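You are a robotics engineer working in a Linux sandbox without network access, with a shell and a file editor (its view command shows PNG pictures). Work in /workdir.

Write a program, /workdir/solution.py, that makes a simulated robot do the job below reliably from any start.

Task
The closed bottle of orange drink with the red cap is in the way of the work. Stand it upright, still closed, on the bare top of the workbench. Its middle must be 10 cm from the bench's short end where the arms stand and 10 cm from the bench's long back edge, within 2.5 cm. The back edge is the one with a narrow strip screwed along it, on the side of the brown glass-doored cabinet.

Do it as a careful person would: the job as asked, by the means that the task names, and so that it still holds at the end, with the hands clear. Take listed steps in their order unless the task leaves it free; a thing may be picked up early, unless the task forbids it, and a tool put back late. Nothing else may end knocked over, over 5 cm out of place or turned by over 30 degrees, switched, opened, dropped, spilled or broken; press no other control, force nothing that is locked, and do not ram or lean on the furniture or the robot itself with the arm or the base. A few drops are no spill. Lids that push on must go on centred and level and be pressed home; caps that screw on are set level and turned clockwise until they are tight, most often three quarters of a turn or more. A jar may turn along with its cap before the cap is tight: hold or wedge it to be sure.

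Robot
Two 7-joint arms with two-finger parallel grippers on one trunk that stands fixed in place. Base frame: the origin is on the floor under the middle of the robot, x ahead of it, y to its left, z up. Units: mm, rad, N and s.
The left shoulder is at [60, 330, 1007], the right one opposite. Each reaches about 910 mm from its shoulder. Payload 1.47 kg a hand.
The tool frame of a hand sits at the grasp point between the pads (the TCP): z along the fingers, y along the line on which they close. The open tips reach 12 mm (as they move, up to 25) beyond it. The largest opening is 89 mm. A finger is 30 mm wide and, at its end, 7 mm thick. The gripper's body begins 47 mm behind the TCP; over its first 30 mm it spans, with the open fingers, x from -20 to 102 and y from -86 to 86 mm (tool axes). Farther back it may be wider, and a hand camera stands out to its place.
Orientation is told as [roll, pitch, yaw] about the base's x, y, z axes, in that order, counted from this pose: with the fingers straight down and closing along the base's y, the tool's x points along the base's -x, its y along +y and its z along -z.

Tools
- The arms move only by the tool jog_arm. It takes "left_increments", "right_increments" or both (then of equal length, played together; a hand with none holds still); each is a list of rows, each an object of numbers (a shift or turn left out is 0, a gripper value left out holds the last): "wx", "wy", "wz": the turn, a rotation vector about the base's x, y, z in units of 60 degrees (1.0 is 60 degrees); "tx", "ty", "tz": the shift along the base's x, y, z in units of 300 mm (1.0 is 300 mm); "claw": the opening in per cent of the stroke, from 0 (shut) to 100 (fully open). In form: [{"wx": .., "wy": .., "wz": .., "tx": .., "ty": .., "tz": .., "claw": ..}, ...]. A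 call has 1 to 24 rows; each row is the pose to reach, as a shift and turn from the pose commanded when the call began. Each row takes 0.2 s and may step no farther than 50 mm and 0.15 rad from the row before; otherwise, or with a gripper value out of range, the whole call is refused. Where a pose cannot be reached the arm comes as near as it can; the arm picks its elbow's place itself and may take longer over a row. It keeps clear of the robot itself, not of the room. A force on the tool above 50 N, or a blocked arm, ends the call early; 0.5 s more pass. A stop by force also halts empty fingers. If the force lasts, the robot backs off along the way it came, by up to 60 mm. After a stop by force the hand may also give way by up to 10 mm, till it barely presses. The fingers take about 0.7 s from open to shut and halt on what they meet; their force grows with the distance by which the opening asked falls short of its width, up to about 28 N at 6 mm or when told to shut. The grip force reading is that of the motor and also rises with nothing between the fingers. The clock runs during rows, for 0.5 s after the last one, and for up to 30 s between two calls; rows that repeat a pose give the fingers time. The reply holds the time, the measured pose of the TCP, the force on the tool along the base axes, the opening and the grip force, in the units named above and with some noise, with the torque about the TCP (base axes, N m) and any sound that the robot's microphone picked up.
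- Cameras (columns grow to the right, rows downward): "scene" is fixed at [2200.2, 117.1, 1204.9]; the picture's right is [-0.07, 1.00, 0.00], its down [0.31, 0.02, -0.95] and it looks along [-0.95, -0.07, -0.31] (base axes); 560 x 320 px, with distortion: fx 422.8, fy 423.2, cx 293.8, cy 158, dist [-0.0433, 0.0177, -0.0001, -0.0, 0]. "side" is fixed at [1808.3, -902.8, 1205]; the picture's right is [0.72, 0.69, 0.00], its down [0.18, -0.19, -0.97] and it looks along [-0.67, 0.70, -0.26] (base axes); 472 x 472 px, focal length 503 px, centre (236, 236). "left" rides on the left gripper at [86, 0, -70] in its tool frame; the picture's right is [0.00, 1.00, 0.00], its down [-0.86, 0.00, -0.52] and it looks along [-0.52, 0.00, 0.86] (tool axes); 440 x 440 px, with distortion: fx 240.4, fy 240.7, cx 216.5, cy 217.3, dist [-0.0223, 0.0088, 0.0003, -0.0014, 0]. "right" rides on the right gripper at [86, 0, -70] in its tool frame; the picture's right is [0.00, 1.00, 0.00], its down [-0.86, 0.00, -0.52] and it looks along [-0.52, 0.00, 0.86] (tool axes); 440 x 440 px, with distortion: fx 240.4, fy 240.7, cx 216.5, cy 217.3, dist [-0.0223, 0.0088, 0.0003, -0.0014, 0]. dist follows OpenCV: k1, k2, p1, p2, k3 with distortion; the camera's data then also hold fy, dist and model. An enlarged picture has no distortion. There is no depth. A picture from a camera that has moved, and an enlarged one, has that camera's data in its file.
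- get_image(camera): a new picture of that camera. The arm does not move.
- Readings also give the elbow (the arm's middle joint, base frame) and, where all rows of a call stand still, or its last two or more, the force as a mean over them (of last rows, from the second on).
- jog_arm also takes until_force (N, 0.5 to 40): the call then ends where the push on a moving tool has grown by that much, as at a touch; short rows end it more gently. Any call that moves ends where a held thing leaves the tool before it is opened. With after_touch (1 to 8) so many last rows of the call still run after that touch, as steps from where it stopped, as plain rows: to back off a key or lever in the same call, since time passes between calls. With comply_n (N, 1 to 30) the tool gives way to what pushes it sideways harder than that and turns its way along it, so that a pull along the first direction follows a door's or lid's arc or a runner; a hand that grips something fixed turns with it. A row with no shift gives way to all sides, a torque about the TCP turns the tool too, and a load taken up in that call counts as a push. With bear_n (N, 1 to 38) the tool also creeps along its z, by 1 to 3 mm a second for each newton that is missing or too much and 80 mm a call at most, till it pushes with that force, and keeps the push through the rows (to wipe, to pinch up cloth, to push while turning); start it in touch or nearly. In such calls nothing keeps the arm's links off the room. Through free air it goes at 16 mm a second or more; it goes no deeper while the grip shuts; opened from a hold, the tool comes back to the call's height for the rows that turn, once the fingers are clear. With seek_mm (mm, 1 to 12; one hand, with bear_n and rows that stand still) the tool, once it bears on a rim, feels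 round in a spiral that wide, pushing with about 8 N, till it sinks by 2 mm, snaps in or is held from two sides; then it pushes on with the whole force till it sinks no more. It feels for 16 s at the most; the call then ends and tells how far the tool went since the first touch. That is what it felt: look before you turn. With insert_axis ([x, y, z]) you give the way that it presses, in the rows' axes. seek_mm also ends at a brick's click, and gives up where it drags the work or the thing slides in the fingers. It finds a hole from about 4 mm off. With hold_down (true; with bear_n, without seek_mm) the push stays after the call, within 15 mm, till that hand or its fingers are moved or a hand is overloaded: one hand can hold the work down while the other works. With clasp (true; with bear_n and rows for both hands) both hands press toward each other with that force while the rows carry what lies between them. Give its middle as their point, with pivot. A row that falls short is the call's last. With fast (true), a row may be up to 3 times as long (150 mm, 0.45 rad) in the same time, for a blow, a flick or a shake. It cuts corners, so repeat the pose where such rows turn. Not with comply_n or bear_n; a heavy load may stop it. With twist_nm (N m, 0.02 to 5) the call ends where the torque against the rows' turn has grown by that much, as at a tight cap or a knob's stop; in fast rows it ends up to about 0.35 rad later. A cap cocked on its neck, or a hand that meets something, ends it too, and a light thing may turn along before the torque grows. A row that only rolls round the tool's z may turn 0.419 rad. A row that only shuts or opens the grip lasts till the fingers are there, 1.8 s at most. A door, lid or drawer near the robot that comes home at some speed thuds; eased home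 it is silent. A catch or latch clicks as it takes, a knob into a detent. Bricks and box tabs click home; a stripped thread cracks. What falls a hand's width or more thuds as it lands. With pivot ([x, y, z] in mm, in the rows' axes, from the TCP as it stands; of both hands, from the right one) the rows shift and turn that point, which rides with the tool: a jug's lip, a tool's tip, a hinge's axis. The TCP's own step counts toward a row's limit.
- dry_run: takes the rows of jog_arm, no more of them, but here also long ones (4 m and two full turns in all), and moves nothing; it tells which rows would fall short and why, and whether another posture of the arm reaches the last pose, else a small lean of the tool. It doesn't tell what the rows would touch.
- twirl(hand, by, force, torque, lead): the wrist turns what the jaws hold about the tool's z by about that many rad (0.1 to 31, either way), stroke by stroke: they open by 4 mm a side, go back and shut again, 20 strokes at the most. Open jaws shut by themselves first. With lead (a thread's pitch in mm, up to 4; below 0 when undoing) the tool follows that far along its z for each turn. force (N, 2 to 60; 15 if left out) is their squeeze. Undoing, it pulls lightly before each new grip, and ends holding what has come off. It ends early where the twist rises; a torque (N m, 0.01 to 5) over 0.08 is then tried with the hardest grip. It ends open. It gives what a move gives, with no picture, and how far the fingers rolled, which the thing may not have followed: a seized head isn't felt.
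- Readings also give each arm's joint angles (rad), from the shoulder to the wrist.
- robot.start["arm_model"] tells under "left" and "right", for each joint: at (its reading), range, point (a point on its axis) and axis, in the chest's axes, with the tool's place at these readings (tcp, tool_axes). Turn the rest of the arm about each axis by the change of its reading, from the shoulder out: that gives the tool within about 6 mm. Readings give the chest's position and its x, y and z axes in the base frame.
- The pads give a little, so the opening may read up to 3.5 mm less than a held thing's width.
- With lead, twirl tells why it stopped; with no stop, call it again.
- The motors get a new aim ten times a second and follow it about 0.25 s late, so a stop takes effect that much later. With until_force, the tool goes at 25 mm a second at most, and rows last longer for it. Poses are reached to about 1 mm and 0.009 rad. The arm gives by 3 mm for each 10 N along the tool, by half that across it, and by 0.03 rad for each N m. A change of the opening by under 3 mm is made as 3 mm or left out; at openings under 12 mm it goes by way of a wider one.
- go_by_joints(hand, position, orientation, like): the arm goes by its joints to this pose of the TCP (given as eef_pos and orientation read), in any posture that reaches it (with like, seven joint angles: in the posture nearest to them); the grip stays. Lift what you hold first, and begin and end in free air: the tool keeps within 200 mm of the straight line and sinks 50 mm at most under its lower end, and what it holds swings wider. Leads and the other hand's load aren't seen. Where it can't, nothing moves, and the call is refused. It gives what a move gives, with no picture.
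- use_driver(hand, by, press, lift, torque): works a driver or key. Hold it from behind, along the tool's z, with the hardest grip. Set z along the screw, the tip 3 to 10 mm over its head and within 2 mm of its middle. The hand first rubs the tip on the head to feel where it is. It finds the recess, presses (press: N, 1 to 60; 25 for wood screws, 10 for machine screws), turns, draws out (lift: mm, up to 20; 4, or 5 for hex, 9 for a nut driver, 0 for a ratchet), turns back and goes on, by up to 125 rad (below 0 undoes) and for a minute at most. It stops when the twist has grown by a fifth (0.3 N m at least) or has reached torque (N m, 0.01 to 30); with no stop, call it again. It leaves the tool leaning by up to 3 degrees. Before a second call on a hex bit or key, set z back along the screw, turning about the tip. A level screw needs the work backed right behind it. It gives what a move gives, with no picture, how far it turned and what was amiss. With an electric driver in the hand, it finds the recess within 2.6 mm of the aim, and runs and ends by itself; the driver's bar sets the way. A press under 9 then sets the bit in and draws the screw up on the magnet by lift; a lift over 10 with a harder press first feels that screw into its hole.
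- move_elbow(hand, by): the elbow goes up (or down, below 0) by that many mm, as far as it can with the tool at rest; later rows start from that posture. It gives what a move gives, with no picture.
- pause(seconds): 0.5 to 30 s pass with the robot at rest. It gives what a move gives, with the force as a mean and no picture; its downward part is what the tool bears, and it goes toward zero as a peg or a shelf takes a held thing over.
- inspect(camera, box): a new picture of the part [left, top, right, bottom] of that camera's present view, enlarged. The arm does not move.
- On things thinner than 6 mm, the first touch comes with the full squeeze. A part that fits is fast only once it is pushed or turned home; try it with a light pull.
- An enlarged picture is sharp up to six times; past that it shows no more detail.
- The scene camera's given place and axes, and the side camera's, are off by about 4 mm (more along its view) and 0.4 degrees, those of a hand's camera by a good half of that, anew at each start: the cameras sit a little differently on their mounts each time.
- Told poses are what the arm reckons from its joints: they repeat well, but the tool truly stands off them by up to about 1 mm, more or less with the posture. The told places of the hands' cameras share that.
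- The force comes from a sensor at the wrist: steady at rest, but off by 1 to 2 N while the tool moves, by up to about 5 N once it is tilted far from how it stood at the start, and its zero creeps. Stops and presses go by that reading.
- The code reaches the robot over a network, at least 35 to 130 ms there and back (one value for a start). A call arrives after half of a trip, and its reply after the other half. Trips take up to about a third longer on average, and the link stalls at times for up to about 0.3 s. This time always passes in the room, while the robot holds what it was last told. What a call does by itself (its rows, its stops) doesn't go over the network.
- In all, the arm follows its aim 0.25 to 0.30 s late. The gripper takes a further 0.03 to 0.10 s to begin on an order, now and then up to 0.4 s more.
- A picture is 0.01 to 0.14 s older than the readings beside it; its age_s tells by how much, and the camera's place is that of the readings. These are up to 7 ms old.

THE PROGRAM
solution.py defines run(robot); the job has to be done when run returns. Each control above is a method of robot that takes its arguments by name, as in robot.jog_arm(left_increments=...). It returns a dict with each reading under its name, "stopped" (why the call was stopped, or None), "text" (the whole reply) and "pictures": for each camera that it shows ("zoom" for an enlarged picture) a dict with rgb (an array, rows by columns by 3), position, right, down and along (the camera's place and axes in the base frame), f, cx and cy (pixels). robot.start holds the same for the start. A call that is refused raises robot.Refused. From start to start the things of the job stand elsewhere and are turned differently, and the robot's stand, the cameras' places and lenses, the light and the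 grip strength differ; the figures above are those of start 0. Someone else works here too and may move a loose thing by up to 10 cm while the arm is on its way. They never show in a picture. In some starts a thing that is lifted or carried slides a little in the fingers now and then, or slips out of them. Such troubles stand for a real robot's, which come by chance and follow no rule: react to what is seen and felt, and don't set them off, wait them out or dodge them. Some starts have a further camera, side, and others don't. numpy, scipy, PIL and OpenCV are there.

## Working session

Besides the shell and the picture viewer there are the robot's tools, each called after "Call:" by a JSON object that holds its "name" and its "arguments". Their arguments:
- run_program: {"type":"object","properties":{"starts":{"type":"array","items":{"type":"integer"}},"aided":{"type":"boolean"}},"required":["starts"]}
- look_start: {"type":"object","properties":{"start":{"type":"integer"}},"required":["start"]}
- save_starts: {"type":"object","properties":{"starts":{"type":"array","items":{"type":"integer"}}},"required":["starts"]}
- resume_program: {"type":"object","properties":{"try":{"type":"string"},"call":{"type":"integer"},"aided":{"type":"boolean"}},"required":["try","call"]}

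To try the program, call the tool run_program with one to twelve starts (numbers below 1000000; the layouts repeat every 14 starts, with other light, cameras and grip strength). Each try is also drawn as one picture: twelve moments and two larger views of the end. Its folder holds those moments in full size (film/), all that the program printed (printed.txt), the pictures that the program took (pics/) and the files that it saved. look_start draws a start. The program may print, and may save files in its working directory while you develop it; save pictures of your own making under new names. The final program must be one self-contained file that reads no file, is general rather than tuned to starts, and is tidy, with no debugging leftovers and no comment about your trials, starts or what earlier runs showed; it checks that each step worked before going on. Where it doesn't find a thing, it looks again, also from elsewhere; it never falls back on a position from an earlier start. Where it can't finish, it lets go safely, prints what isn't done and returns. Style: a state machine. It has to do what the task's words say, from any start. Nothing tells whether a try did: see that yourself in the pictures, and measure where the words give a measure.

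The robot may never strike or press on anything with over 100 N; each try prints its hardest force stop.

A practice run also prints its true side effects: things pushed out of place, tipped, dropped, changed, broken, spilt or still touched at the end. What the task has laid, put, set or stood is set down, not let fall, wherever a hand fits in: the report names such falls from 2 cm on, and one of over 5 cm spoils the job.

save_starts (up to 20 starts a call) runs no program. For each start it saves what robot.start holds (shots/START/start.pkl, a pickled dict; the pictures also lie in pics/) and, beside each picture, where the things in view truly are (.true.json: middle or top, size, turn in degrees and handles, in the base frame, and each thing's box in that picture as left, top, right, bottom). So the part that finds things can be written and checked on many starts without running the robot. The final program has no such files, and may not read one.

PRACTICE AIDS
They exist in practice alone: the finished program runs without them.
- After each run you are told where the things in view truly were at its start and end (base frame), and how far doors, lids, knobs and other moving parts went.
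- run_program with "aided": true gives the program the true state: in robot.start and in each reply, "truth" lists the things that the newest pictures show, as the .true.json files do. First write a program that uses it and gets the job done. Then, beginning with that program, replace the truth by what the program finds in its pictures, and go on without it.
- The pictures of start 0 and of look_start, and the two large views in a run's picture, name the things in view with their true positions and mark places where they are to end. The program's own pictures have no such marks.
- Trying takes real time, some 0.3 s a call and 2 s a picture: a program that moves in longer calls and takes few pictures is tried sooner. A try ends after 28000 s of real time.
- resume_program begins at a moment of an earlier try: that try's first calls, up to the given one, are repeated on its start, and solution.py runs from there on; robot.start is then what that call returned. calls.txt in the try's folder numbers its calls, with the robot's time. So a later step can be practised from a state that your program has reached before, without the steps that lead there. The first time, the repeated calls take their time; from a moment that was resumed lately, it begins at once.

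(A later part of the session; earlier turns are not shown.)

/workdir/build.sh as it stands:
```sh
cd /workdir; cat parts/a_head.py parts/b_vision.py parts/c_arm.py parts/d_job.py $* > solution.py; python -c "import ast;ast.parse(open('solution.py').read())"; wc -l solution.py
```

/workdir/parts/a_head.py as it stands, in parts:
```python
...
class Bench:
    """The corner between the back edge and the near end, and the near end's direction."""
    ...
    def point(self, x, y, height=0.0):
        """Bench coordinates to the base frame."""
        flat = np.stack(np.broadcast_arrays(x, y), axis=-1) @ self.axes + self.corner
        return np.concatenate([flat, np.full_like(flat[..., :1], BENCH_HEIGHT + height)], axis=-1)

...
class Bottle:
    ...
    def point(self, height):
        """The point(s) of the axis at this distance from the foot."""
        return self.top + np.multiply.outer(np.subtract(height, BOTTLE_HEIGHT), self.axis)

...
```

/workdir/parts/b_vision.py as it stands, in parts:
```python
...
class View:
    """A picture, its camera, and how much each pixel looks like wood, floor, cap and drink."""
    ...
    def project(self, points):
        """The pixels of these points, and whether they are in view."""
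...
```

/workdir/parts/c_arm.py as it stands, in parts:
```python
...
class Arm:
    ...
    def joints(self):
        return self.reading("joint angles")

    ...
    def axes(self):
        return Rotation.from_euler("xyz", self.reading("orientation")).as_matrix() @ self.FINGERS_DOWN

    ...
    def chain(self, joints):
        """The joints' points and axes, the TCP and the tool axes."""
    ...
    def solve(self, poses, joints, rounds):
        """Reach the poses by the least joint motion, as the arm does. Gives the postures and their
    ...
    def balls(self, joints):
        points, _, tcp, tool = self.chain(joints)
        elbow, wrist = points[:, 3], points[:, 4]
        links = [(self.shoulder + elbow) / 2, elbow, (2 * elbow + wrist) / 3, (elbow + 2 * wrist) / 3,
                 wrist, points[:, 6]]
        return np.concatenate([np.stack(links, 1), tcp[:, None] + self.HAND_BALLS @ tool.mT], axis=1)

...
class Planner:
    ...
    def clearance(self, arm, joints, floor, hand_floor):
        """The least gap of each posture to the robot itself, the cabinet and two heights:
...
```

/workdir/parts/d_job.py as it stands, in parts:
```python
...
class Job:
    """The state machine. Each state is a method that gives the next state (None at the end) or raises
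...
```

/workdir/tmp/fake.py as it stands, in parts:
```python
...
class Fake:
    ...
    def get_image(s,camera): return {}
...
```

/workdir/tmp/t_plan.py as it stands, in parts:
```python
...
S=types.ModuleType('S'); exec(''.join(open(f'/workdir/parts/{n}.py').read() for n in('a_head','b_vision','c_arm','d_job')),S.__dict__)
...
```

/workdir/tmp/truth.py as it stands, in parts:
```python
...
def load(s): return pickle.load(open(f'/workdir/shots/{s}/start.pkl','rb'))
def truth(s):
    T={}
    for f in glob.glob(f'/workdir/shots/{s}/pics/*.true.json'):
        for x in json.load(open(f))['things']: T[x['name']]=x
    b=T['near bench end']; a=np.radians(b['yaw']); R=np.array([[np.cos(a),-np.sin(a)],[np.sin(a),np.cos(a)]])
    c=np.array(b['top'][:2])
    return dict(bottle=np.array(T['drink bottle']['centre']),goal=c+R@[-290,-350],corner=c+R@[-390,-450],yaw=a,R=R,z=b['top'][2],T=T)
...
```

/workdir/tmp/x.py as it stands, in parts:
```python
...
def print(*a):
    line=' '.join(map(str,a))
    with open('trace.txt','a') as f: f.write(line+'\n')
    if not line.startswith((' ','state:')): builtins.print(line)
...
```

Call:
{"name": "run_program", "arguments": {"starts": [2012,2013,2014,2015,2016,2017,2018,2019,2020,2021,2022,2023]}}

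```text
start 2012: the program ran to its end; ended at 65 s after 59 calls; force stops 0; side effects: none; picture: runs/037_start2012/film.png
truly, at the start (base frame, mm): drink bottle middle [803.0, -215.0, 832.0], turned 53.0 degrees; near bench end top [877.0, 113.0, 720.0], turned -45.0 degrees; bottle cap middle [803.0, -215.0, 922.0], turned 53.0 degrees
truly, at the end (base frame, mm): drink bottle middle [420.0, 75.0, 814.0], turned 76.0 degrees; near bench end top [877.0, 113.0, 720.0], turned -45.0 degrees; bottle cap middle [420.0, 75.0, 904.0], turned 76.0 degrees
state: survey
state: find_corner
state: find_bottle
state: plan
state: approach
state: grasp
state: carry
state: set_down
state: release
state: verify
done: the bottle stands 101 mm from the back edge and 100 mm from the near end

start 2013: the program ran to its end; ended at 63 s after 59 calls; force stops 0; side effects: none; picture: runs/037_start2013/film.png
truly, at the start (base frame, mm): drink bottle middle [699.0, -154.0, 832.0], turned 128.0 degrees; near bench end top [891.0, -28.0, 720.0], turned -135.0 degrees
truly, at the end (base frame, mm): drink bottle middle [851.0, 419.0, 814.0], turned -173.0 degrees; near bench end top [891.0, -28.0, 720.0], turned -135.0 degrees; bottle cap middle [851.0, 419.0, 904.0], turned -173.0 degrees
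state: survey
state: find_corner
state: find_bottle
state: plan
state: approach
state: grasp
state: carry
state: set_down
state: release
state: verify
done: the bottle stands 98 mm from the back edge and 101 mm from the near end

start 2014: the program ran to its end; ended at 63 s after 57 calls; force stops 0; side effects: none; picture: runs/037_start2014/film.png
truly, at the start (base frame, mm): drink bottle middle [753.0, -90.0, 832.0], turned 22.0 degrees; near bench end top [947.0, 114.0, 720.0], turned -45.0 degrees; bottle cap middle [753.0, -90.0, 922.0], turned 22.0 degrees; wooden hand plane middle [858.0, 334.0, 755.0], turned -33.0 degrees
truly, at the end (base frame, mm): drink bottle middle [492.0, 77.0, 814.0], turned 45.0 degrees; near bench end top [947.0, 114.0, 720.0], turned -45.0 degrees; bottle cap middle [492.0, 77.0, 904.0], turned 45.0 degrees
state: survey
state: find_corner
state: find_bottle
state: plan
state: approach
state: grasp
state: carry
state: set_down
state: release
state: verify
done: the bottle stands 100 mm from the back edge and 103 mm from the near end

start 2015: the program ran to its end; ended at 58 s after 54 calls; force stops 0; side effects: none; picture: runs/037_start2015/film.png
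truly, at the start (base frame, mm): drink bottle middle [702.0, 48.0, 832.0], turned -141.0 degrees; near bench end top [877.0, 113.0, 720.0], turned -45.0 degrees; bottle cap middle [702.0, 48.0, 922.0], turned -141.0 degrees; wooden hand plane middle [788.0, 334.0, 755.0], turned -33.0 degrees
truly, at the end (base frame, mm): drink bottle middle [426.0, 73.0, 814.0], turned -123.0 degrees; near bench end top [877.0, 113.0, 720.0], turned -45.0 degrees; bottle cap middle [426.0, 73.0, 904.0], turned -123.0 degrees
state: survey
state: find_corner
state: find_bottle
state: plan
state: approach
state: grasp
state: carry
state: set_down
state: release
state: verify
done: the bottle stands 98 mm from the back edge and 102 mm from the near end

start 2016: the program ran to its end; ended at 67 s after 61 calls; force stops 0; side effects: none; picture: runs/037_start2016/film.png
truly, at the start (base frame, mm): drink bottle middle [875.0, -82.0, 832.0], turned -66.0 degrees; near bench end top [841.0, 78.0, 720.0], turned -45.0 degrees; bottle cap middle [875.0, -82.0, 922.0], turned -66.0 degrees; wooden hand plane middle [752.0, 299.0, 755.0], turned -33.0 degrees
truly, at the end (base frame, mm): drink bottle middle [396.0, 37.0, 814.0], turned 26.0 degrees; near bench end top [841.0, 78.0, 720.0], turned -45.0 degrees; bottle cap middle [396.0, 37.0, 904.0], turned 26.0 degrees
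state: survey
state: find_corner
state: find_bottle
state: plan
state: approach
state: grasp
state: carry
state: set_down
state: release
state: verify
done: the bottle stands 99 mm from the back edge and 100 mm from the near end

start 2017: the program ran to its end; ended at 62 s after 59 calls; force stops 0; side effects: none; picture: runs/037_start2017/film.png
truly, at the start (base frame, mm): drink bottle middle [678.0, -307.0, 832.0], turned 161.0 degrees; near bench end top [877.0, 113.0, 720.0], turned -45.0 degrees; bottle cap middle [678.0, -307.0, 922.0], turned 161.0 degrees
truly, at the end (base frame, mm): drink bottle middle [431.0, 75.0, 814.0], turned -149.0 degrees; near bench end top [877.0, 113.0, 720.0], turned -45.0 degrees; bottle cap middle [431.0, 75.0, 904.0], turned -149.0 degrees
state: survey
state: find_corner
state: find_bottle
state: plan
state: approach
state: grasp
state: carry
the bottle has slid in the fingers
state: set_down
state: release
state: verify
done: the bottle stands 100 mm from the back edge and 104 mm from the near end

start 2018: the program ran to its end; ended at 69 s after 60 calls; force stops 0; side effects: none; picture: runs/037_start2018/film.png
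truly, at the start (base frame, mm): drink bottle middle [787.0, -309.0, 832.0], turned 34.0 degrees; near bench end top [841.0, 78.0, 720.0], turned -45.0 degrees; bottle cap middle [787.0, -309.0, 922.0], turned 34.0 degrees
truly, at the end (base frame, mm): drink bottle middle [390.0, 40.0, 814.0], turned 109.0 degrees; near bench end top [841.0, 78.0, 720.0], turned -45.0 degrees; bottle cap middle [390.0, 40.0, 904.0], turned 109.0 degrees
state: survey
state: find_corner
state: find_bottle
state: plan
state: approach
state: grasp
state: carry
state: set_down
state: release
state: verify
done: the bottle stands 96 mm from the back edge and 99 mm from the near end

start 2019: the program ran to its end; ended at 67 s after 65 calls; force stops 0; side effects: none; picture: runs/037_start2019/film.png
truly, at the start (base frame, mm): drink bottle middle [728.0, -336.0, 832.0], turned 104.0 degrees; near bench end top [841.0, 78.0, 720.0], turned -45.0 degrees; bottle cap middle [728.0, -336.0, 922.0], turned 104.0 degrees; wooden hand plane middle [752.0, 299.0, 755.0], turned -33.0 degrees
truly, at the end (base frame, mm): drink bottle middle [392.0, 33.0, 814.0], turned 170.0 degrees; near bench end top [841.0, 78.0, 720.0], turned -45.0 degrees; bottle cap middle [392.0, 33.0, 904.0], turned 170.0 degrees
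state: survey
state: find_corner
state: find_bottle
state: plan
state: approach
state: grasp
state: carry
the bottle has slid in the fingers
the bottle has slid in the fingers
state: set_down
state: release
state: verify
done: the bottle stands 104 mm from the back edge and 99 mm from the near end

start 2020: the program ran to its end; ended at 59 s after 52 calls; force stops 0; side effects: none; picture: runs/037_start2020/film.png
truly, at the start (base frame, mm): drink bottle middle [742.0, 11.0, 832.0], turned -46.0 degrees; near bench end top [912.0, 149.0, 720.0], turned -45.0 degrees; bottle cap middle [742.0, 11.0, 922.0], turned -46.0 degrees
truly, at the end (base frame, mm): drink bottle middle [462.0, 108.0, 814.0], turned -19.0 degrees; near bench end top [912.0, 149.0, 720.0], turned -45.0 degrees; bottle cap middle [462.0, 108.0, 904.0], turned -19.0 degrees
state: survey
state: find_corner
state: find_bottle
state: plan
state: approach
state: grasp
state: carry
state: set_down
state: release
state: verify
done: the bottle stands 99 mm from the back edge and 98 mm from the near end

start 2021: the program ran to its end; ended at 61 s after 56 calls; force stops 0; side effects: none; picture: runs/037_start2021/film.png
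truly, at the start (base frame, mm): drink bottle middle [690.0, -234.0, 832.0], turned -124.0 degrees; near bench end top [912.0, 78.0, 720.0], turned -45.0 degrees; bottle cap middle [690.0, -234.0, 922.0], turned -124.0 degrees
truly, at the end (base frame, mm): drink bottle middle [465.0, 43.0, 814.0], turned -91.0 degrees; near bench end top [912.0, 78.0, 720.0], turned -45.0 degrees; bottle cap middle [465.0, 43.0, 904.0], turned -91.0 degrees
state: survey
state: find_corner
state: find_bottle
state: plan
state: approach
state: grasp
state: carry
state: set_down
state: release
state: verify
done: the bottle stands 100 mm from the back edge and 101 mm from the near end

start 2022: the program ran to its end; ended at 99 s after 97 calls; force stops 0; side effects: none; picture: runs/037_start2022/film.png
truly, at the start (base frame, mm): drink bottle middle [696.0, 469.0, 832.0], turned 33.0 degrees; near bench end top [590.0, 700.0, 720.0], turned 0.0 degrees; bottle cap middle [696.0, 469.0, 922.0], turned 33.0 degrees; wooden hand plane middle [371.0, 793.0, 755.0], turned 12.0 degrees
truly, at the end (base frame, mm): drink bottle middle [297.0, 358.0, 814.0], turned 13.0 degrees; near bench end top [590.0, 700.0, 720.0], turned 0.0 degrees; bottle cap middle [297.0, 358.0, 904.0], turned 13.0 degrees
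state: survey
state: find_corner
state: find_bottle
state: plan
state: approach
state: grasp
state: carry
the bottle has slid in the fingers
the bottle has slid in the fingers
the hold has become poor: the bottle is set down here
state: set_down
state: release
state: verify
state: plan
state: approach
trouble: the left hand did not get to its place: stopped in row 4 (left hand): the arm was blocked; the commanded pose is now the measured one
state: recover
state: find_bottle
state: plan
state: approach
state: grasp
state: carry
state: set_down
state: release
state: verify
done: the bottle stands 99 mm from the back edge and 99 mm from the near end

start 2023: the program ran to its end; ended at 63 s after 62 calls; force stops 0; side effects: none; picture: runs/037_start2023/film.png
truly, at the start (base frame, mm): drink bottle middle [753.0, -276.0, 832.0], turned 140.0 degrees; near bench end top [912.0, 78.0, 720.0], turned -45.0 degrees; bottle cap middle [753.0, -276.0, 922.0], turned 140.0 degrees
truly, at the end (base frame, mm): drink bottle middle [466.0, 38.0, 814.0], turned -167.0 degrees; bottle cap middle [466.0, 38.0, 904.0], turned -167.0 degrees
state: survey
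state: find_corner
state: find_bottle
state: plan
state: approach
state: grasp
state: carry
the bottle has slid in the fingers
state: set_down
the bottle has slid in the fingers
state: release
state: verify
done: the bottle stands 97 mm from the back edge and 101 mm from the near end
```

View /workdir/runs/037_start2022/film.png

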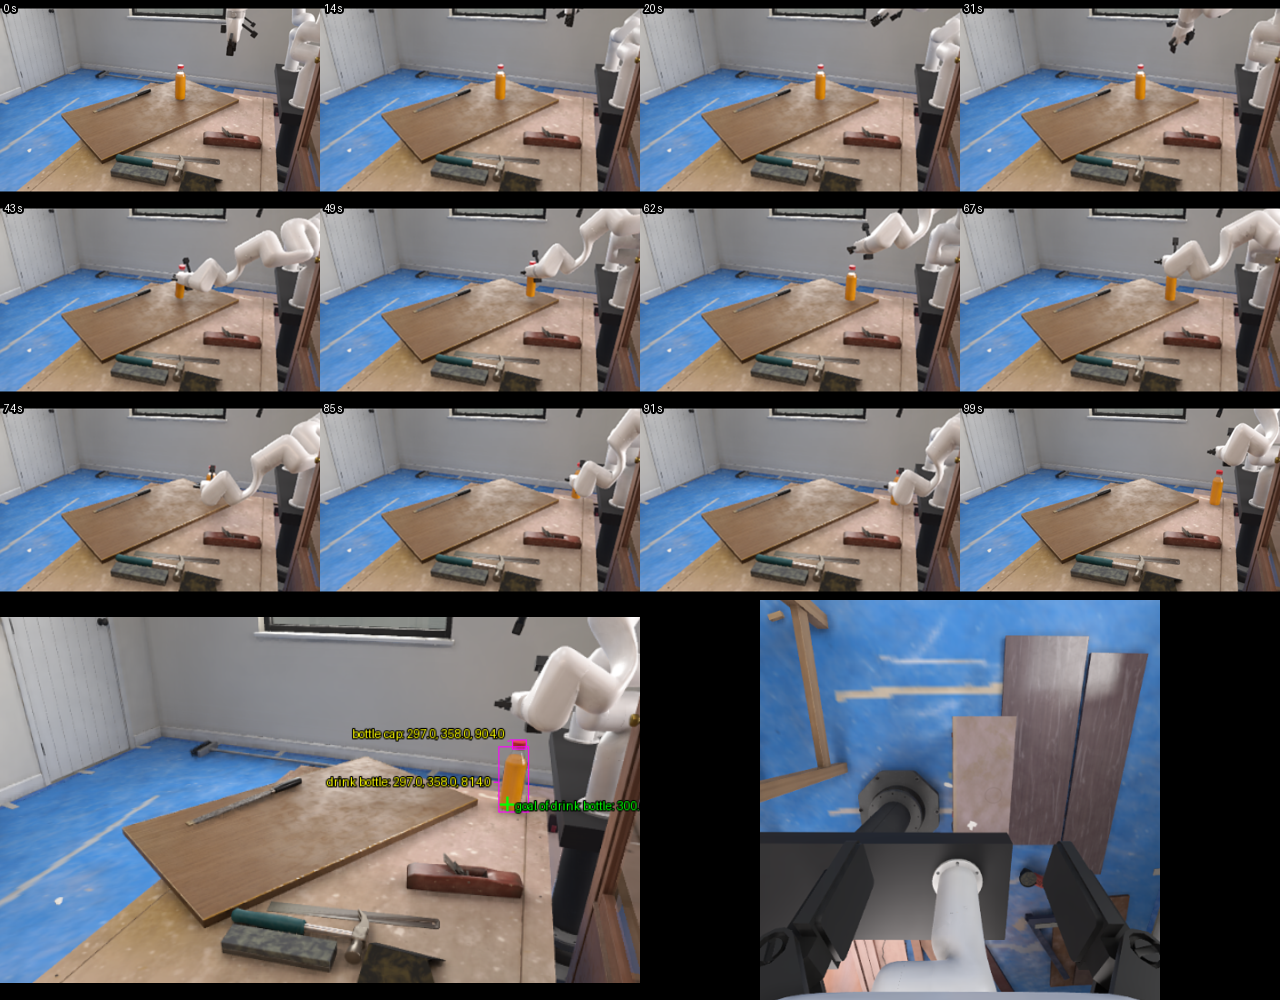

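```bash
cd /workdir && cp solution.py tmp/good_037.py && cp -r parts tmp/parts_037 && cat runs/037_start2022/calls.txt | sed -n '40,80p'; ls runs/037_start2022 runs/037_start2022/film runs/037_start2022/pics | grep -v json | tr '\n' ' '
```

```text
40 45.7 s jog_arm
41 45.8 s get_image
42 47.5 s jog_arm
43 47.6 s get_image
44 49.4 s jog_arm
45 49.5 s get_image
46 50.6 s pause
47 52.9 s jog_arm
48 54.0 s pause
49 55.1 s jog_arm
50 56.3 s pause
51 56.4 s get_image
52 56.5 s get_image
53 58.2 s jog_arm
54 59.9 s jog_arm
55 60.0 s get_image
56 61.8 s jog_arm
57 63.9 s go_by_joints
58 64.0 s dry_run
59 64.2 s get_image
60 66.2 s jog_arm
61 67.1 s jog_arm
62 68.2 s jog_arm
63 68.3 s get_image
64 68.4 s get_image
65 68.5 s get_image
66 70.1 s go_by_joints
67 70.2 s dry_run
68 70.4 s get_image
69 72.5 s jog_arm
70 72.6 s get_image
71 73.7 s jog_arm
72 73.8 s get_image
73 75.0 s jog_arm
74 75.0 s get_image
75 76.4 s jog_arm
76 76.5 s get_image
77 78.4 s jog_arm
78 78.5 s get_image
79 79.7 s jog_arm
80 79.8 s get_image
runs/037_start2022: calls.txt film film.png pics printed.txt solution.py  runs/037_start2022/film: 00_0s.png 01_14s.png 02_20s.png 03_31s.png 04_43s.png 05_49s.png 06_62s.png 07_67s.png 08_74s.png 09_85s.png 10_91s.png 11_99s.png  runs/037_start2022/pics: 000_left.png 000_right.png 000_scene.png 000_side.png 007_right.png 009_right.png 014_left.png 016_left.png 020_left.png 024_left.png 030_left.png 032_left.png 035_left.png 037_left.png 039_left.png 041_left.png 044_left.png 046_left.png 048_left.png 050_left.png 053_left.png 060_left.png 061_left.png 064_left.png 069_left.png 074_left.png 075_scene.png 076_side.png 079_left.png 081_left.png 084_left.png 086_left.png 088_left.png 090_left.png 093_left.png 095_left.png 097_left.png 100_left.png 107_left.png 108_left.png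 112_left.png 
```

```bash
cd /workdir && cat > solution.py <<'E'
import pickle
def run(robot):
    print(robot.start.get("text"))
    pickle.dump(dict(robot.start),open('st.pkl','wb'))
    for c in ("scene","side","left","right"):
        robot.get_image(camera=c)
E
```

```text
(no output)
```

Call:
{"name": "resume_program", "arguments": {"try": "runs/037_start2022", "call": 60, "aided": true}}

```text
start 2022: the program ran to its end; ended at 67 s after 4 calls; force stops 0; side effects: none; picture: runs/038_start2022/film.png
truly, at the start (base frame, mm): drink bottle middle [696.0, 469.0, 832.0], turned 33.0 degrees; near bench end top [590.0, 700.0, 720.0], turned 0.0 degrees; bottle cap middle [696.0, 469.0, 922.0], turned 33.0 degrees; wooden hand plane middle [371.0, 793.0, 755.0], turned 12.0 degrees
truly, at the end (base frame, mm): drink bottle middle [535.0, 424.0, 832.0], turned 14.0 degrees; near bench end top [590.0, 700.0, 720.0], turned 0.0 degrees; bottle cap middle [535.0, 424.0, 922.0], turned 14.0 degrees; wooden hand plane middle [371.0, 793.0, 755.0], turned 12.0 degrees; large laminated panel middle [787.0, 614.0, 729.0], turned 60.0 degrees
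clock: 66.2
left_eef_pos: [509.7, 549.8, 989.9]
left_orientation: [-0.007, 1.398, 1.744]
left_force: [0.2, -0.2, -0.3]
left_ft_torque: [-0.07, 0.03, -0.03]
left_opening: 88.4
left_finger_force: 0.0
left_joint angles: [-1.403, 0.852, 0.764, 1.447, 0.628, 1.787, -2.112]
left_elbow: [136.9, 565.9, 1171.9]
right_eef_pos: [350.2, -330.0, 1130.1]
right_orientation: [0.002, 0.264, 3.14]
right_force: [0.3, 0.0, 0.1]
right_ft_torque: [-0.01, 0.03, 0.01]
right_opening: 88.9
right_finger_force: 0.0
right_joint angles: [0.002, -0.836, 0.0, 2.323, -0.003, 1.393, 0.005]
right_elbow: [-121.9, -330.0, 1242.0]
left joints allow a turn about the tool's z of: [1.745, -5.411]
the left forearm leant on something, up to 31 N
chest position: [-0.1, -0.1, 1007.2]
chest axes: [[1.0, 0.0, 0.0], [0.0, 1.0, 0.0001], [0.0, -0.0001, 1.0]]
stops so far: 1
stopped in row 4 (left hand): the arm was blocked; the commanded pose is now the measured one
```

Call:
{"name": "resume_program", "arguments": {"try": "runs/037_start2022", "call": 57, "aided": true}}

```text
start 2022: the program ran to its end; ended at 64 s after 4 calls; force stops 0; side effects: none; picture: runs/039_start2022/film.png
truly, at the start (base frame, mm): drink bottle middle [696.0, 469.0, 832.0], turned 33.0 degrees; near bench end top [590.0, 700.0, 720.0], turned 0.0 degrees; bottle cap middle [696.0, 469.0, 922.0], turned 33.0 degrees; wooden hand plane middle [371.0, 793.0, 755.0], turned 12.0 degrees
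truly, at the end (base frame, mm): drink bottle middle [535.0, 424.0, 832.0], turned 14.0 degrees; near bench end top [590.0, 700.0, 720.0], turned 0.0 degrees; bottle cap middle [535.0, 424.0, 922.0], turned 14.0 degrees; wooden hand plane middle [371.0, 793.0, 755.0], turned 12.0 degrees; large laminated panel middle [787.0, 614.0, 729.0], turned 60.0 degrees
clock: 63.9
left_eef_pos: [508.6, 553.5, 1026.9]
left_orientation: [-0.009, 1.396, 1.744]
left_force: [0.2, -0.2, 0.0]
left_ft_torque: [-0.01, 0.03, -0.02]
left_opening: 88.4
left_finger_force: 0.0
left_joint angles: [-1.47, 0.85, 0.876, 1.421, 0.607, 1.799, -2.021]
left_elbow: [124.9, 566.9, 1174.9]
right_eef_pos: [350.2, -329.7, 1130.1]
right_orientation: [0.002, 0.264, 3.138]
right_force: [0.2, 0.3, 0.4]
right_ft_torque: [-0.04, 0.04, 0.0]
right_opening: 88.9
right_finger_force: 0.0
right_joint angles: [0.002, -0.836, 0.0, 2.323, -0.002, 1.393, 0.005]
right_elbow: [-121.9, -330.0, 1242.0]
chest position: [-0.1, 0.1, 1007.2]
chest axes: [[1.0, 0.0, 0.0], [0.0, 1.0, -0.0001], [0.0, 0.0001, 1.0]]
```

```bash
cd /workdir && sh build.sh
```

```text
1057 solution.py
```

```bash
cd /workdir && ls runs/038_start2022/* && cat runs/038_start2022/pics/*.true.json | python -c "
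import sys,re
print(sys.stdin.read()[:3000])"; python - <<'E'
import cv2,glob,numpy as np
fs=sorted(glob.glob('/workdir/runs/038_start2022/pics/*.png')); print(fs)
im=[cv2.imread(f) for f in fs[-4:]]
im=[cv2.resize(i,None,fx=640/i.shape[0],fy=640/i.shape[0]) for i in im]
W=max(im[0].shape[1]+im[1].shape[1],1280)
a=np.zeros((1280,W,3),np.uint8); t=np.hstack(im[:2]); a[:640,:t.shape[1]]=t; t=np.hstack(im[2:]); a[640:,:t.shape[1]]=t
cv2.imwrite('/workdir/tmp/blocked.png',a)
E
```

```text
runs/038_start2022/calls.txt
runs/038_start2022/film.png
runs/038_start2022/printed.txt
runs/038_start2022/solution.py
runs/038_start2022/st.pkl

runs/038_start2022/film:
00_0s.png
01_7s.png
02_14s.png
03_20s.png
04_26s.png
05_31s.png
06_43s.png
07_49s.png
08_55s.png
09_62s.png
10_66s.png
11_67s.png

runs/038_start2022/pics:
072_scene.json
072_scene.png
073_side.json
073_side.png
074_left.json
074_left.png
075_right.json
075_right.png

['/workdir/runs/038_start2022/pics/072_scene.png', '/workdir/runs/038_start2022/pics/073_side.png', '/workdir/runs/038_start2022/pics/074_left.png', '/workdir/runs/038_start2022/pics/075_right.png']cat: 'runs/038_start2022/pics/*.true.json': No such file or directory
```

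View /workdir/tmp/blocked.png

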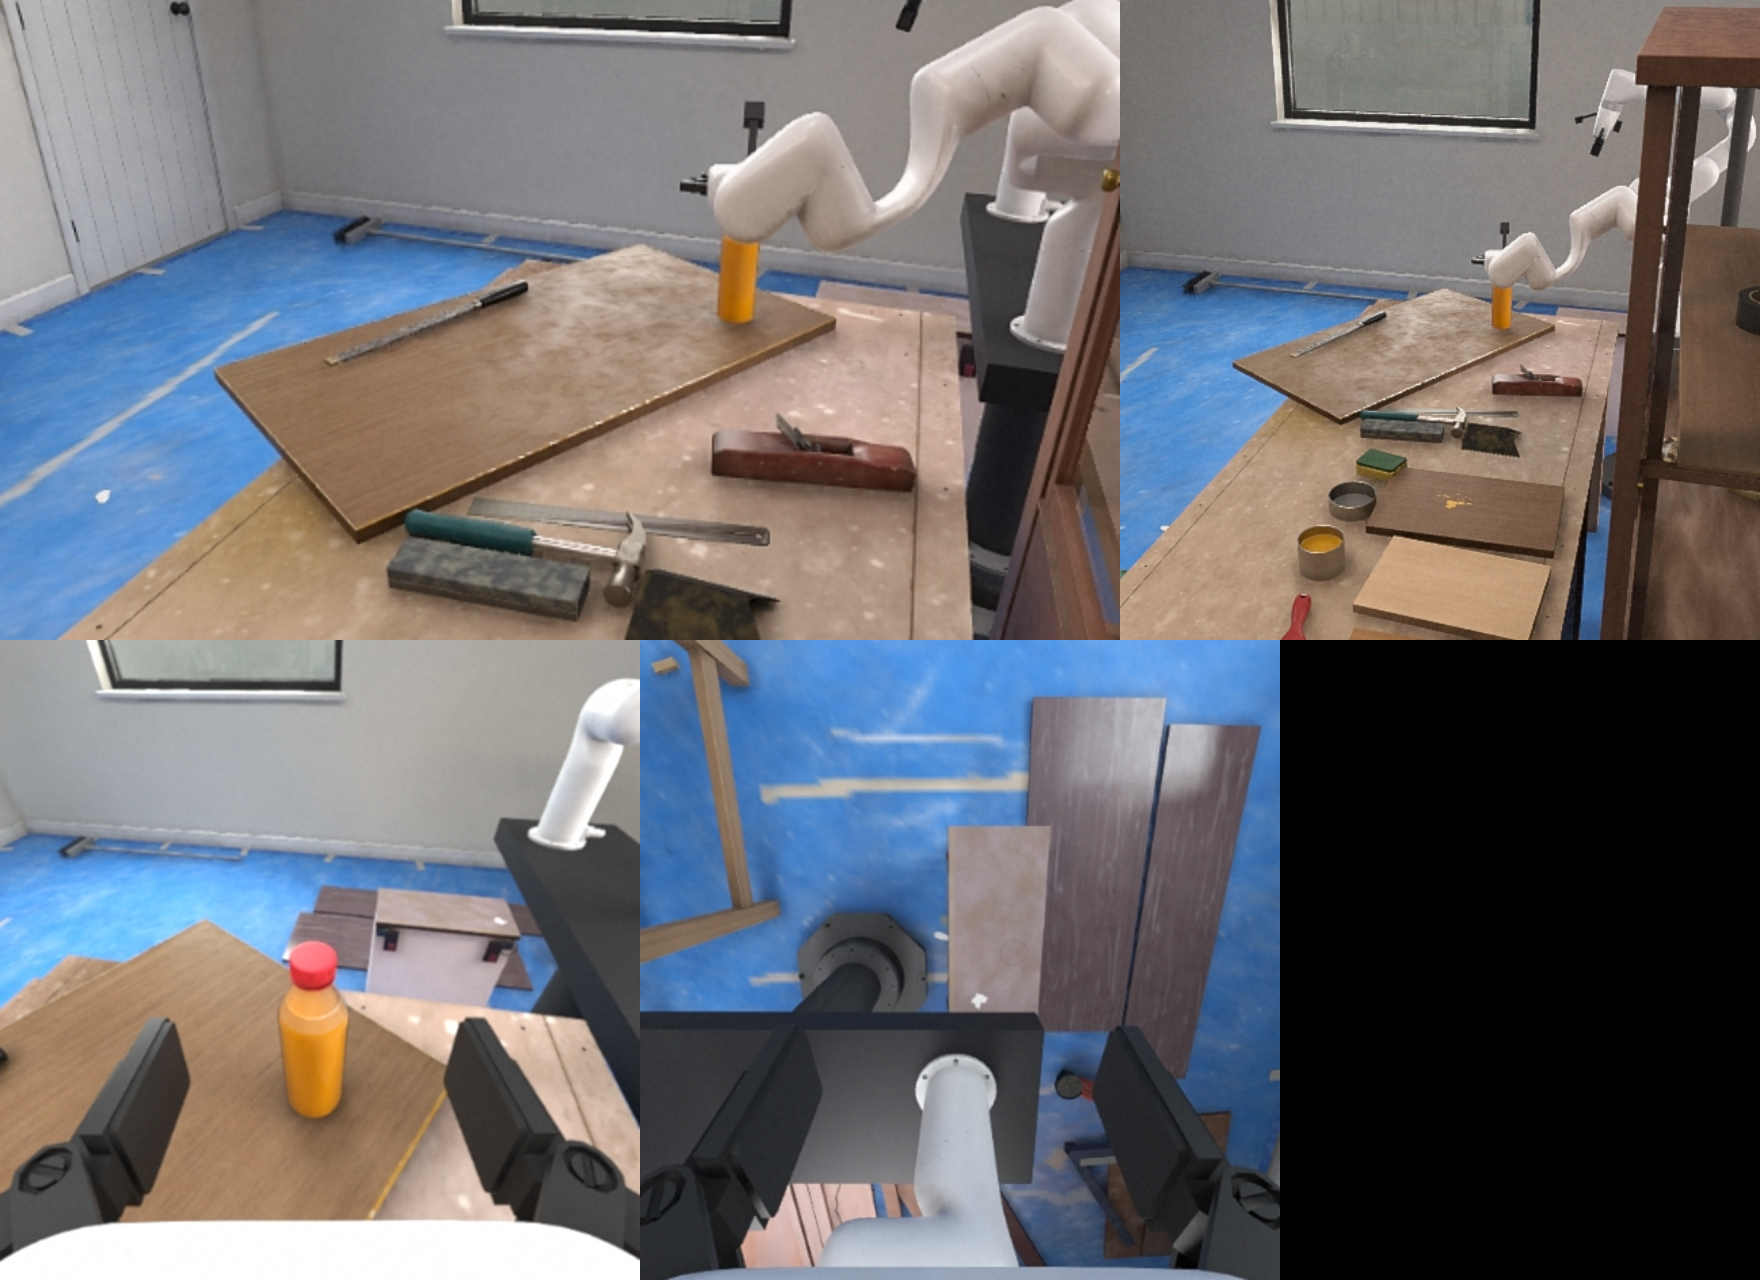

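```bash
cd /workdir/tmp && cat > t_blk.py <<'E'
from t_plan import *
st=pickle.load(open('/workdir/runs/039_start2022/st.pkl','rb')); s0=load(6)
print([k for k in st])
if 'arm_model' not in st: st['arm_model']=s0['arm_model']
B=S.Bench((200,250),0); f=Fake(S,st,B); j=S.Job(f); j.planner.bench=B; a=j.arms[0]
p=a.pose; q=a.joints; print(p,q)
for z in np.linspace(1027,865,7):
    q,e=a.solve(np.r_[p[:2],z,p[3:]][None],q[None],5); q=q[0]
    pts=a.chain(q[None])[0][0]
    print(round(z),np.round(q,2).tolist(),'ease %.2f'%e[0],'clr',j.planner.clearance(a,q[None],765,0)); print('    ',pts[3:].round().tolist())
for t in st.get('truth',[]): print(t)
print(a.model_points,a.model_axes,a.model_joints)
E
python t_blk.py; grep -l "leant" -r /workdir/runs --include=*.txt | head; grep -l blocked /workdir/runs/*/printed.txt /workdir/runs/*/trace.txt
```

```text
['stopped', 'text', 'clock', 'left_eef_pos', 'left_orientation', 'left_force', 'left_ft_torque', 'left_opening', 'left_finger_force', 'left_joint angles', 'left_elbow', 'right_eef_pos', 'right_orientation', 'right_force', 'right_ft_torque', 'right_opening', 'right_finger_force', 'right_joint angles', 'right_elbow', 'chest position', 'chest axes', 'truth', 'pictures', 'arm_model']
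[ 508.6  553.5 1026.9   -1.4    0.2] [-1.5  0.8  0.9  1.4  0.6  1.8 -2. ]
1027 [-1.47, 0.85, 0.88, 1.42, 0.61, 1.8, -2.02] ease 1.84 clr [56.]
     [[125.0, 567.0, 1175.0], [398.0, 774.0, 1102.0], [398.0, 774.0, 1102.0], [482.0, 699.0, 1053.0]]
1000 [-1.46, 0.88, 0.86, 1.44, 0.58, 1.77, -2.06] ease 1.88 clr [55.6]
     [[127.0, 572.0, 1167.0], [400.0, 774.0, 1078.0], [400.0, 774.0, 1078.0], [482.0, 699.0, 1026.0]]
973 [-1.45, 0.92, 0.84, 1.45, 0.56, 1.74, -2.1] ease 1.90 clr [53.1]
     [[130.0, 577.0, 1158.0], [401.0, 774.0, 1053.0], [401.0, 774.0, 1053.0], [482.0, 699.0, 999.0]]
946 [-1.43, 0.95, 0.81, 1.46, 0.53, 1.72, -2.13] ease 1.91 clr [48.2]
     [[133.0, 582.0, 1147.0], [403.0, 774.0, 1029.0], [403.0, 774.0, 1029.0], [482.0, 699.0, 972.0]]
919 [-1.42, 1.0, 0.79, 1.45, 0.51, 1.7, -2.16] ease 1.91 clr [43.7]
     [[137.0, 588.0, 1135.0], [404.0, 774.0, 1004.0], [404.0, 774.0, 1004.0], [482.0, 699.0, 945.0]]
892 [-1.4, 1.04, 0.77, 1.44, 0.48, 1.67, -2.19] ease 1.89 clr [39.7]
     [[141.0, 592.0, 1122.0], [405.0, 774.0, 978.0], [405.0, 774.0, 978.0], [482.0, 699.0, 918.0]]
865 [-1.39, 1.09, 0.75, 1.43, 0.46, 1.66, -2.22] ease 1.86 clr [36.5]
     [[146.0, 596.0, 1108.0], [407.0, 774.0, 953.0], [407.0, 774.0, 953.0], [482.0, 699.0, 891.0]]
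{'name': 'drink bottle', 'centre': [535.0, 424.0, 832.0], 'size': [58.0, 58.0, 188.0], 'yaw': 14.0, 'tilt': 0, 'foot_top_z': [738.0, 926.0]}
{'name': 'near bench end', 'top': [590.0, 700.0, 720.0], 'size': [740.0, 860.0], 'yaw': 0.0}
{'name': 'bottle cap', 'centre': [535.0, 424.0, 922.0], 'size': [33.0, 33.0, 14.0], 'yaw': 14.0, 'tilt': 0, 'foot_top_z': [915.0, 929.0]}
{'name': 'wooden hand plane', 'centre': [371.0, 793.0, 755.0], 'size': [230.0, 48.0, 71.0], 'yaw': 12.0, 'tilt': 0, 'foot_top_z': [720.0, 791.0]}
{'name': 'large laminated panel', 'centre': [787.0, 614.0, 729.0], 'size': [823.0, 460.0, 18.0], 'yaw': 60.0, 'tilt': 0, 'foot_top_z': [720.0, 738.0]}
[[  59.9  330.1 1007.2]
 [  59.9  330.1 1007.2]
 [  13.   283.8 1292.7]
 [  59.3  305.9 1303.9]
 [ 372.5  462.9 1280.9]
 [ 372.5  462.9 1280.9]
 [ 439.7  498.  1183.8]] [[ 0.  -0.  -1. ]
 [-0.7  0.7 -0. ]
 [ 0.2  0.2 -1. ]
 [-0.4  0.9  0.1]
 [-0.8 -0.4  0.3]
 [-0.5  0.9 -0. ]
 [ 0.   0.   1. ]] [-0.8 -0.2  0.3  2.1  0.1  1.3  2.7]
/workdir/runs/038_start2022/printed.txt
/workdir/runs/037_start2022/printed.txt
/workdir/runs/038_start2022/printed.txt
```

```bash
cd /workdir/tmp && cat > t_cab.py <<'E'
from t_plan import *
ims=[]
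for s,cam in ((0,'scene'),(0,'side'),(12,'scene'),(6,'side'),(11,'scene'),(11,'side')):
    st=load(s); t=truth(s); B=S.Bench(t['corner'],t['yaw'])
    if cam not in st['pictures']: continue
    v=S.View(st['pictures'][cam],False); k=640/max(v.size); im=cv2.resize(np.array(st['pictures'][cam]['rgb'])[...,::-1].copy(),None,fx=k,fy=k,interpolation=cv2.INTER_CUBIC)
    for (x,y),col in (((-100,490),(0,255,0)),((-80,460),(0,255,255))):
        P=np.array([B.point(x,y,h) for h in np.arange(-700,800,50)]); px,ok=v.project(P)
        for p,o,z in zip(px,ok,P[:,2]):
            if o: cv2.circle(im,tuple(((p+.5)*k).astype(int).tolist()),2 if abs(z-1120)>1 else 4,col,-1)
    a=np.zeros((640,640,3),np.uint8); a[:im.shape[0],:im.shape[1]]=im; ims.append(a)
while len(ims)<6: ims.append(0*ims[0])
cv2.imwrite('cab.png',np.vstack([np.hstack(ims[:3]),np.hstack(ims[3:6])]))
E
python t_cab.py
```

```text
(no output)
```

View /workdir/tmp/cab.png

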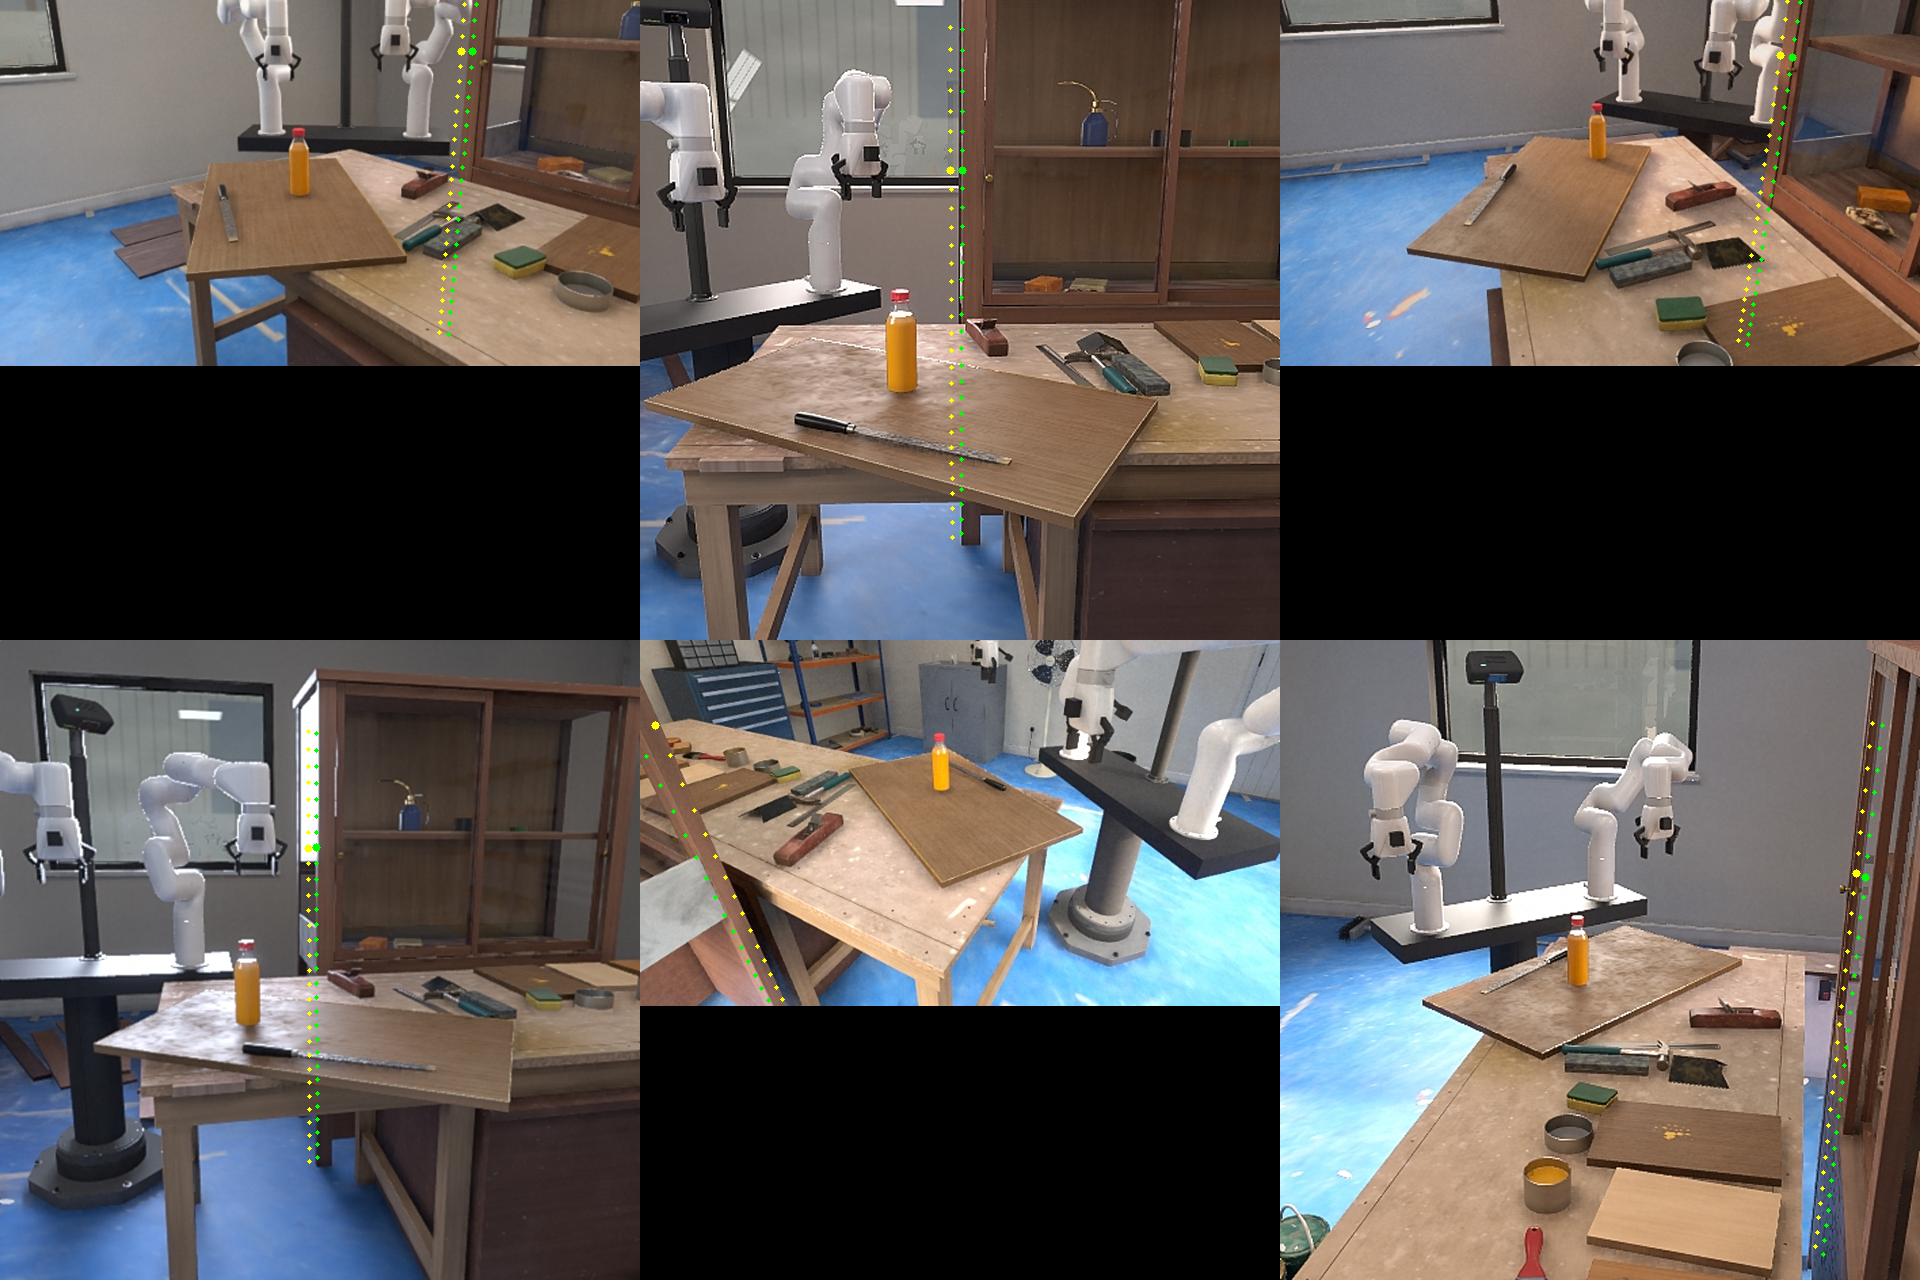

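```bash
cd /workdir/tmp && cat > t_cover.py <<'E'
from t_plan import *
def draw(st,cam,box,arms=('left','right'),P=None):
    f=Fake(S,st,S.Bench((0,0),0)); v=S.View(P or st['pictures'][cam],False); x0,y0,w=box; k=640/w
    rgb=np.array((P or st['pictures'][cam])['rgb'])[y0:y0+w,x0:x0+w,::-1]
    im=np.zeros((640,640,3),np.uint8); r=cv2.resize(rgb.copy(),None,fx=k,fy=k,interpolation=cv2.INTER_CUBIC); im[:r.shape[0],:r.shape[1]]=r[:640,:640]
    for n in arms:
        a=f.arms[n]; B=a.balls(a.joints[None])[0]; px,_=v.project(B)
        for p,b,R in zip(px,B,a.RADII):
            d=(b-v.position)@v.axes[2]; cv2.circle(im,tuple(((p+.5-(x0,y0))*k).astype(int).tolist()),int(R*v.focal[0]/d*k),(0,255,0),1)
    return im
if __name__=='__main__':
    st=pickle.load(open('/workdir/runs/038_start2022/st.pkl','rb'))
    ims=[draw(st,'scene',(300,0,260),P=pic('/workdir/runs/038_start2022/pics/072_scene.png')),draw(st,'side',(230,0,240),P=pic('/workdir/runs/038_start2022/pics/073_side.png')),
         draw(load(6),'side',(0,20,250)),draw(load(11),'side',(40,20,260)),draw(load(0),'side',(0,0,240)),draw(load(8),'side',(0,0,260))]
    cv2.imwrite('cover.png',np.vstack([np.hstack(ims[:3]),np.hstack(ims[3:6])]))
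    a=Fake(S,st,S.Bench((0,0),0)).arms['left']; q=np.array([-1.43,0.95,0.81,1.46,0.53,1.72,-2.13]); P,A,_,_=a.chain(q[None]); P,A=P[0],A[0]
    knee=P[4]+((P[3]-P[4])@A[4])*A[4]; print(P,A,knee,np.linalg.norm(knee-P[3]))
E
python t_cover.py
```

```text
[[  59.9  329.9 1007.2]
 [  59.9  329.9 1007.2]
 [  93.4  565.9 1177.7]
 [ 134.   581.4 1148.2]
 [ 403.7  771.9 1028.9]
 [ 403.7  771.9 1028.9]
 [ 482.3  696.3  971.7]] [[ 0.   0.  -1. ]
 [-1.   0.1  0. ]
 [-0.1 -0.8 -0.6]
 [-0.6  0.5 -0.6]
 [-0.8 -0.4  0.5]
 [-0.6  0.1 -0.8]
 [-0.2  1.   0.2]] [ 136.2  640.9 1197.8] 77.44353633829687
```

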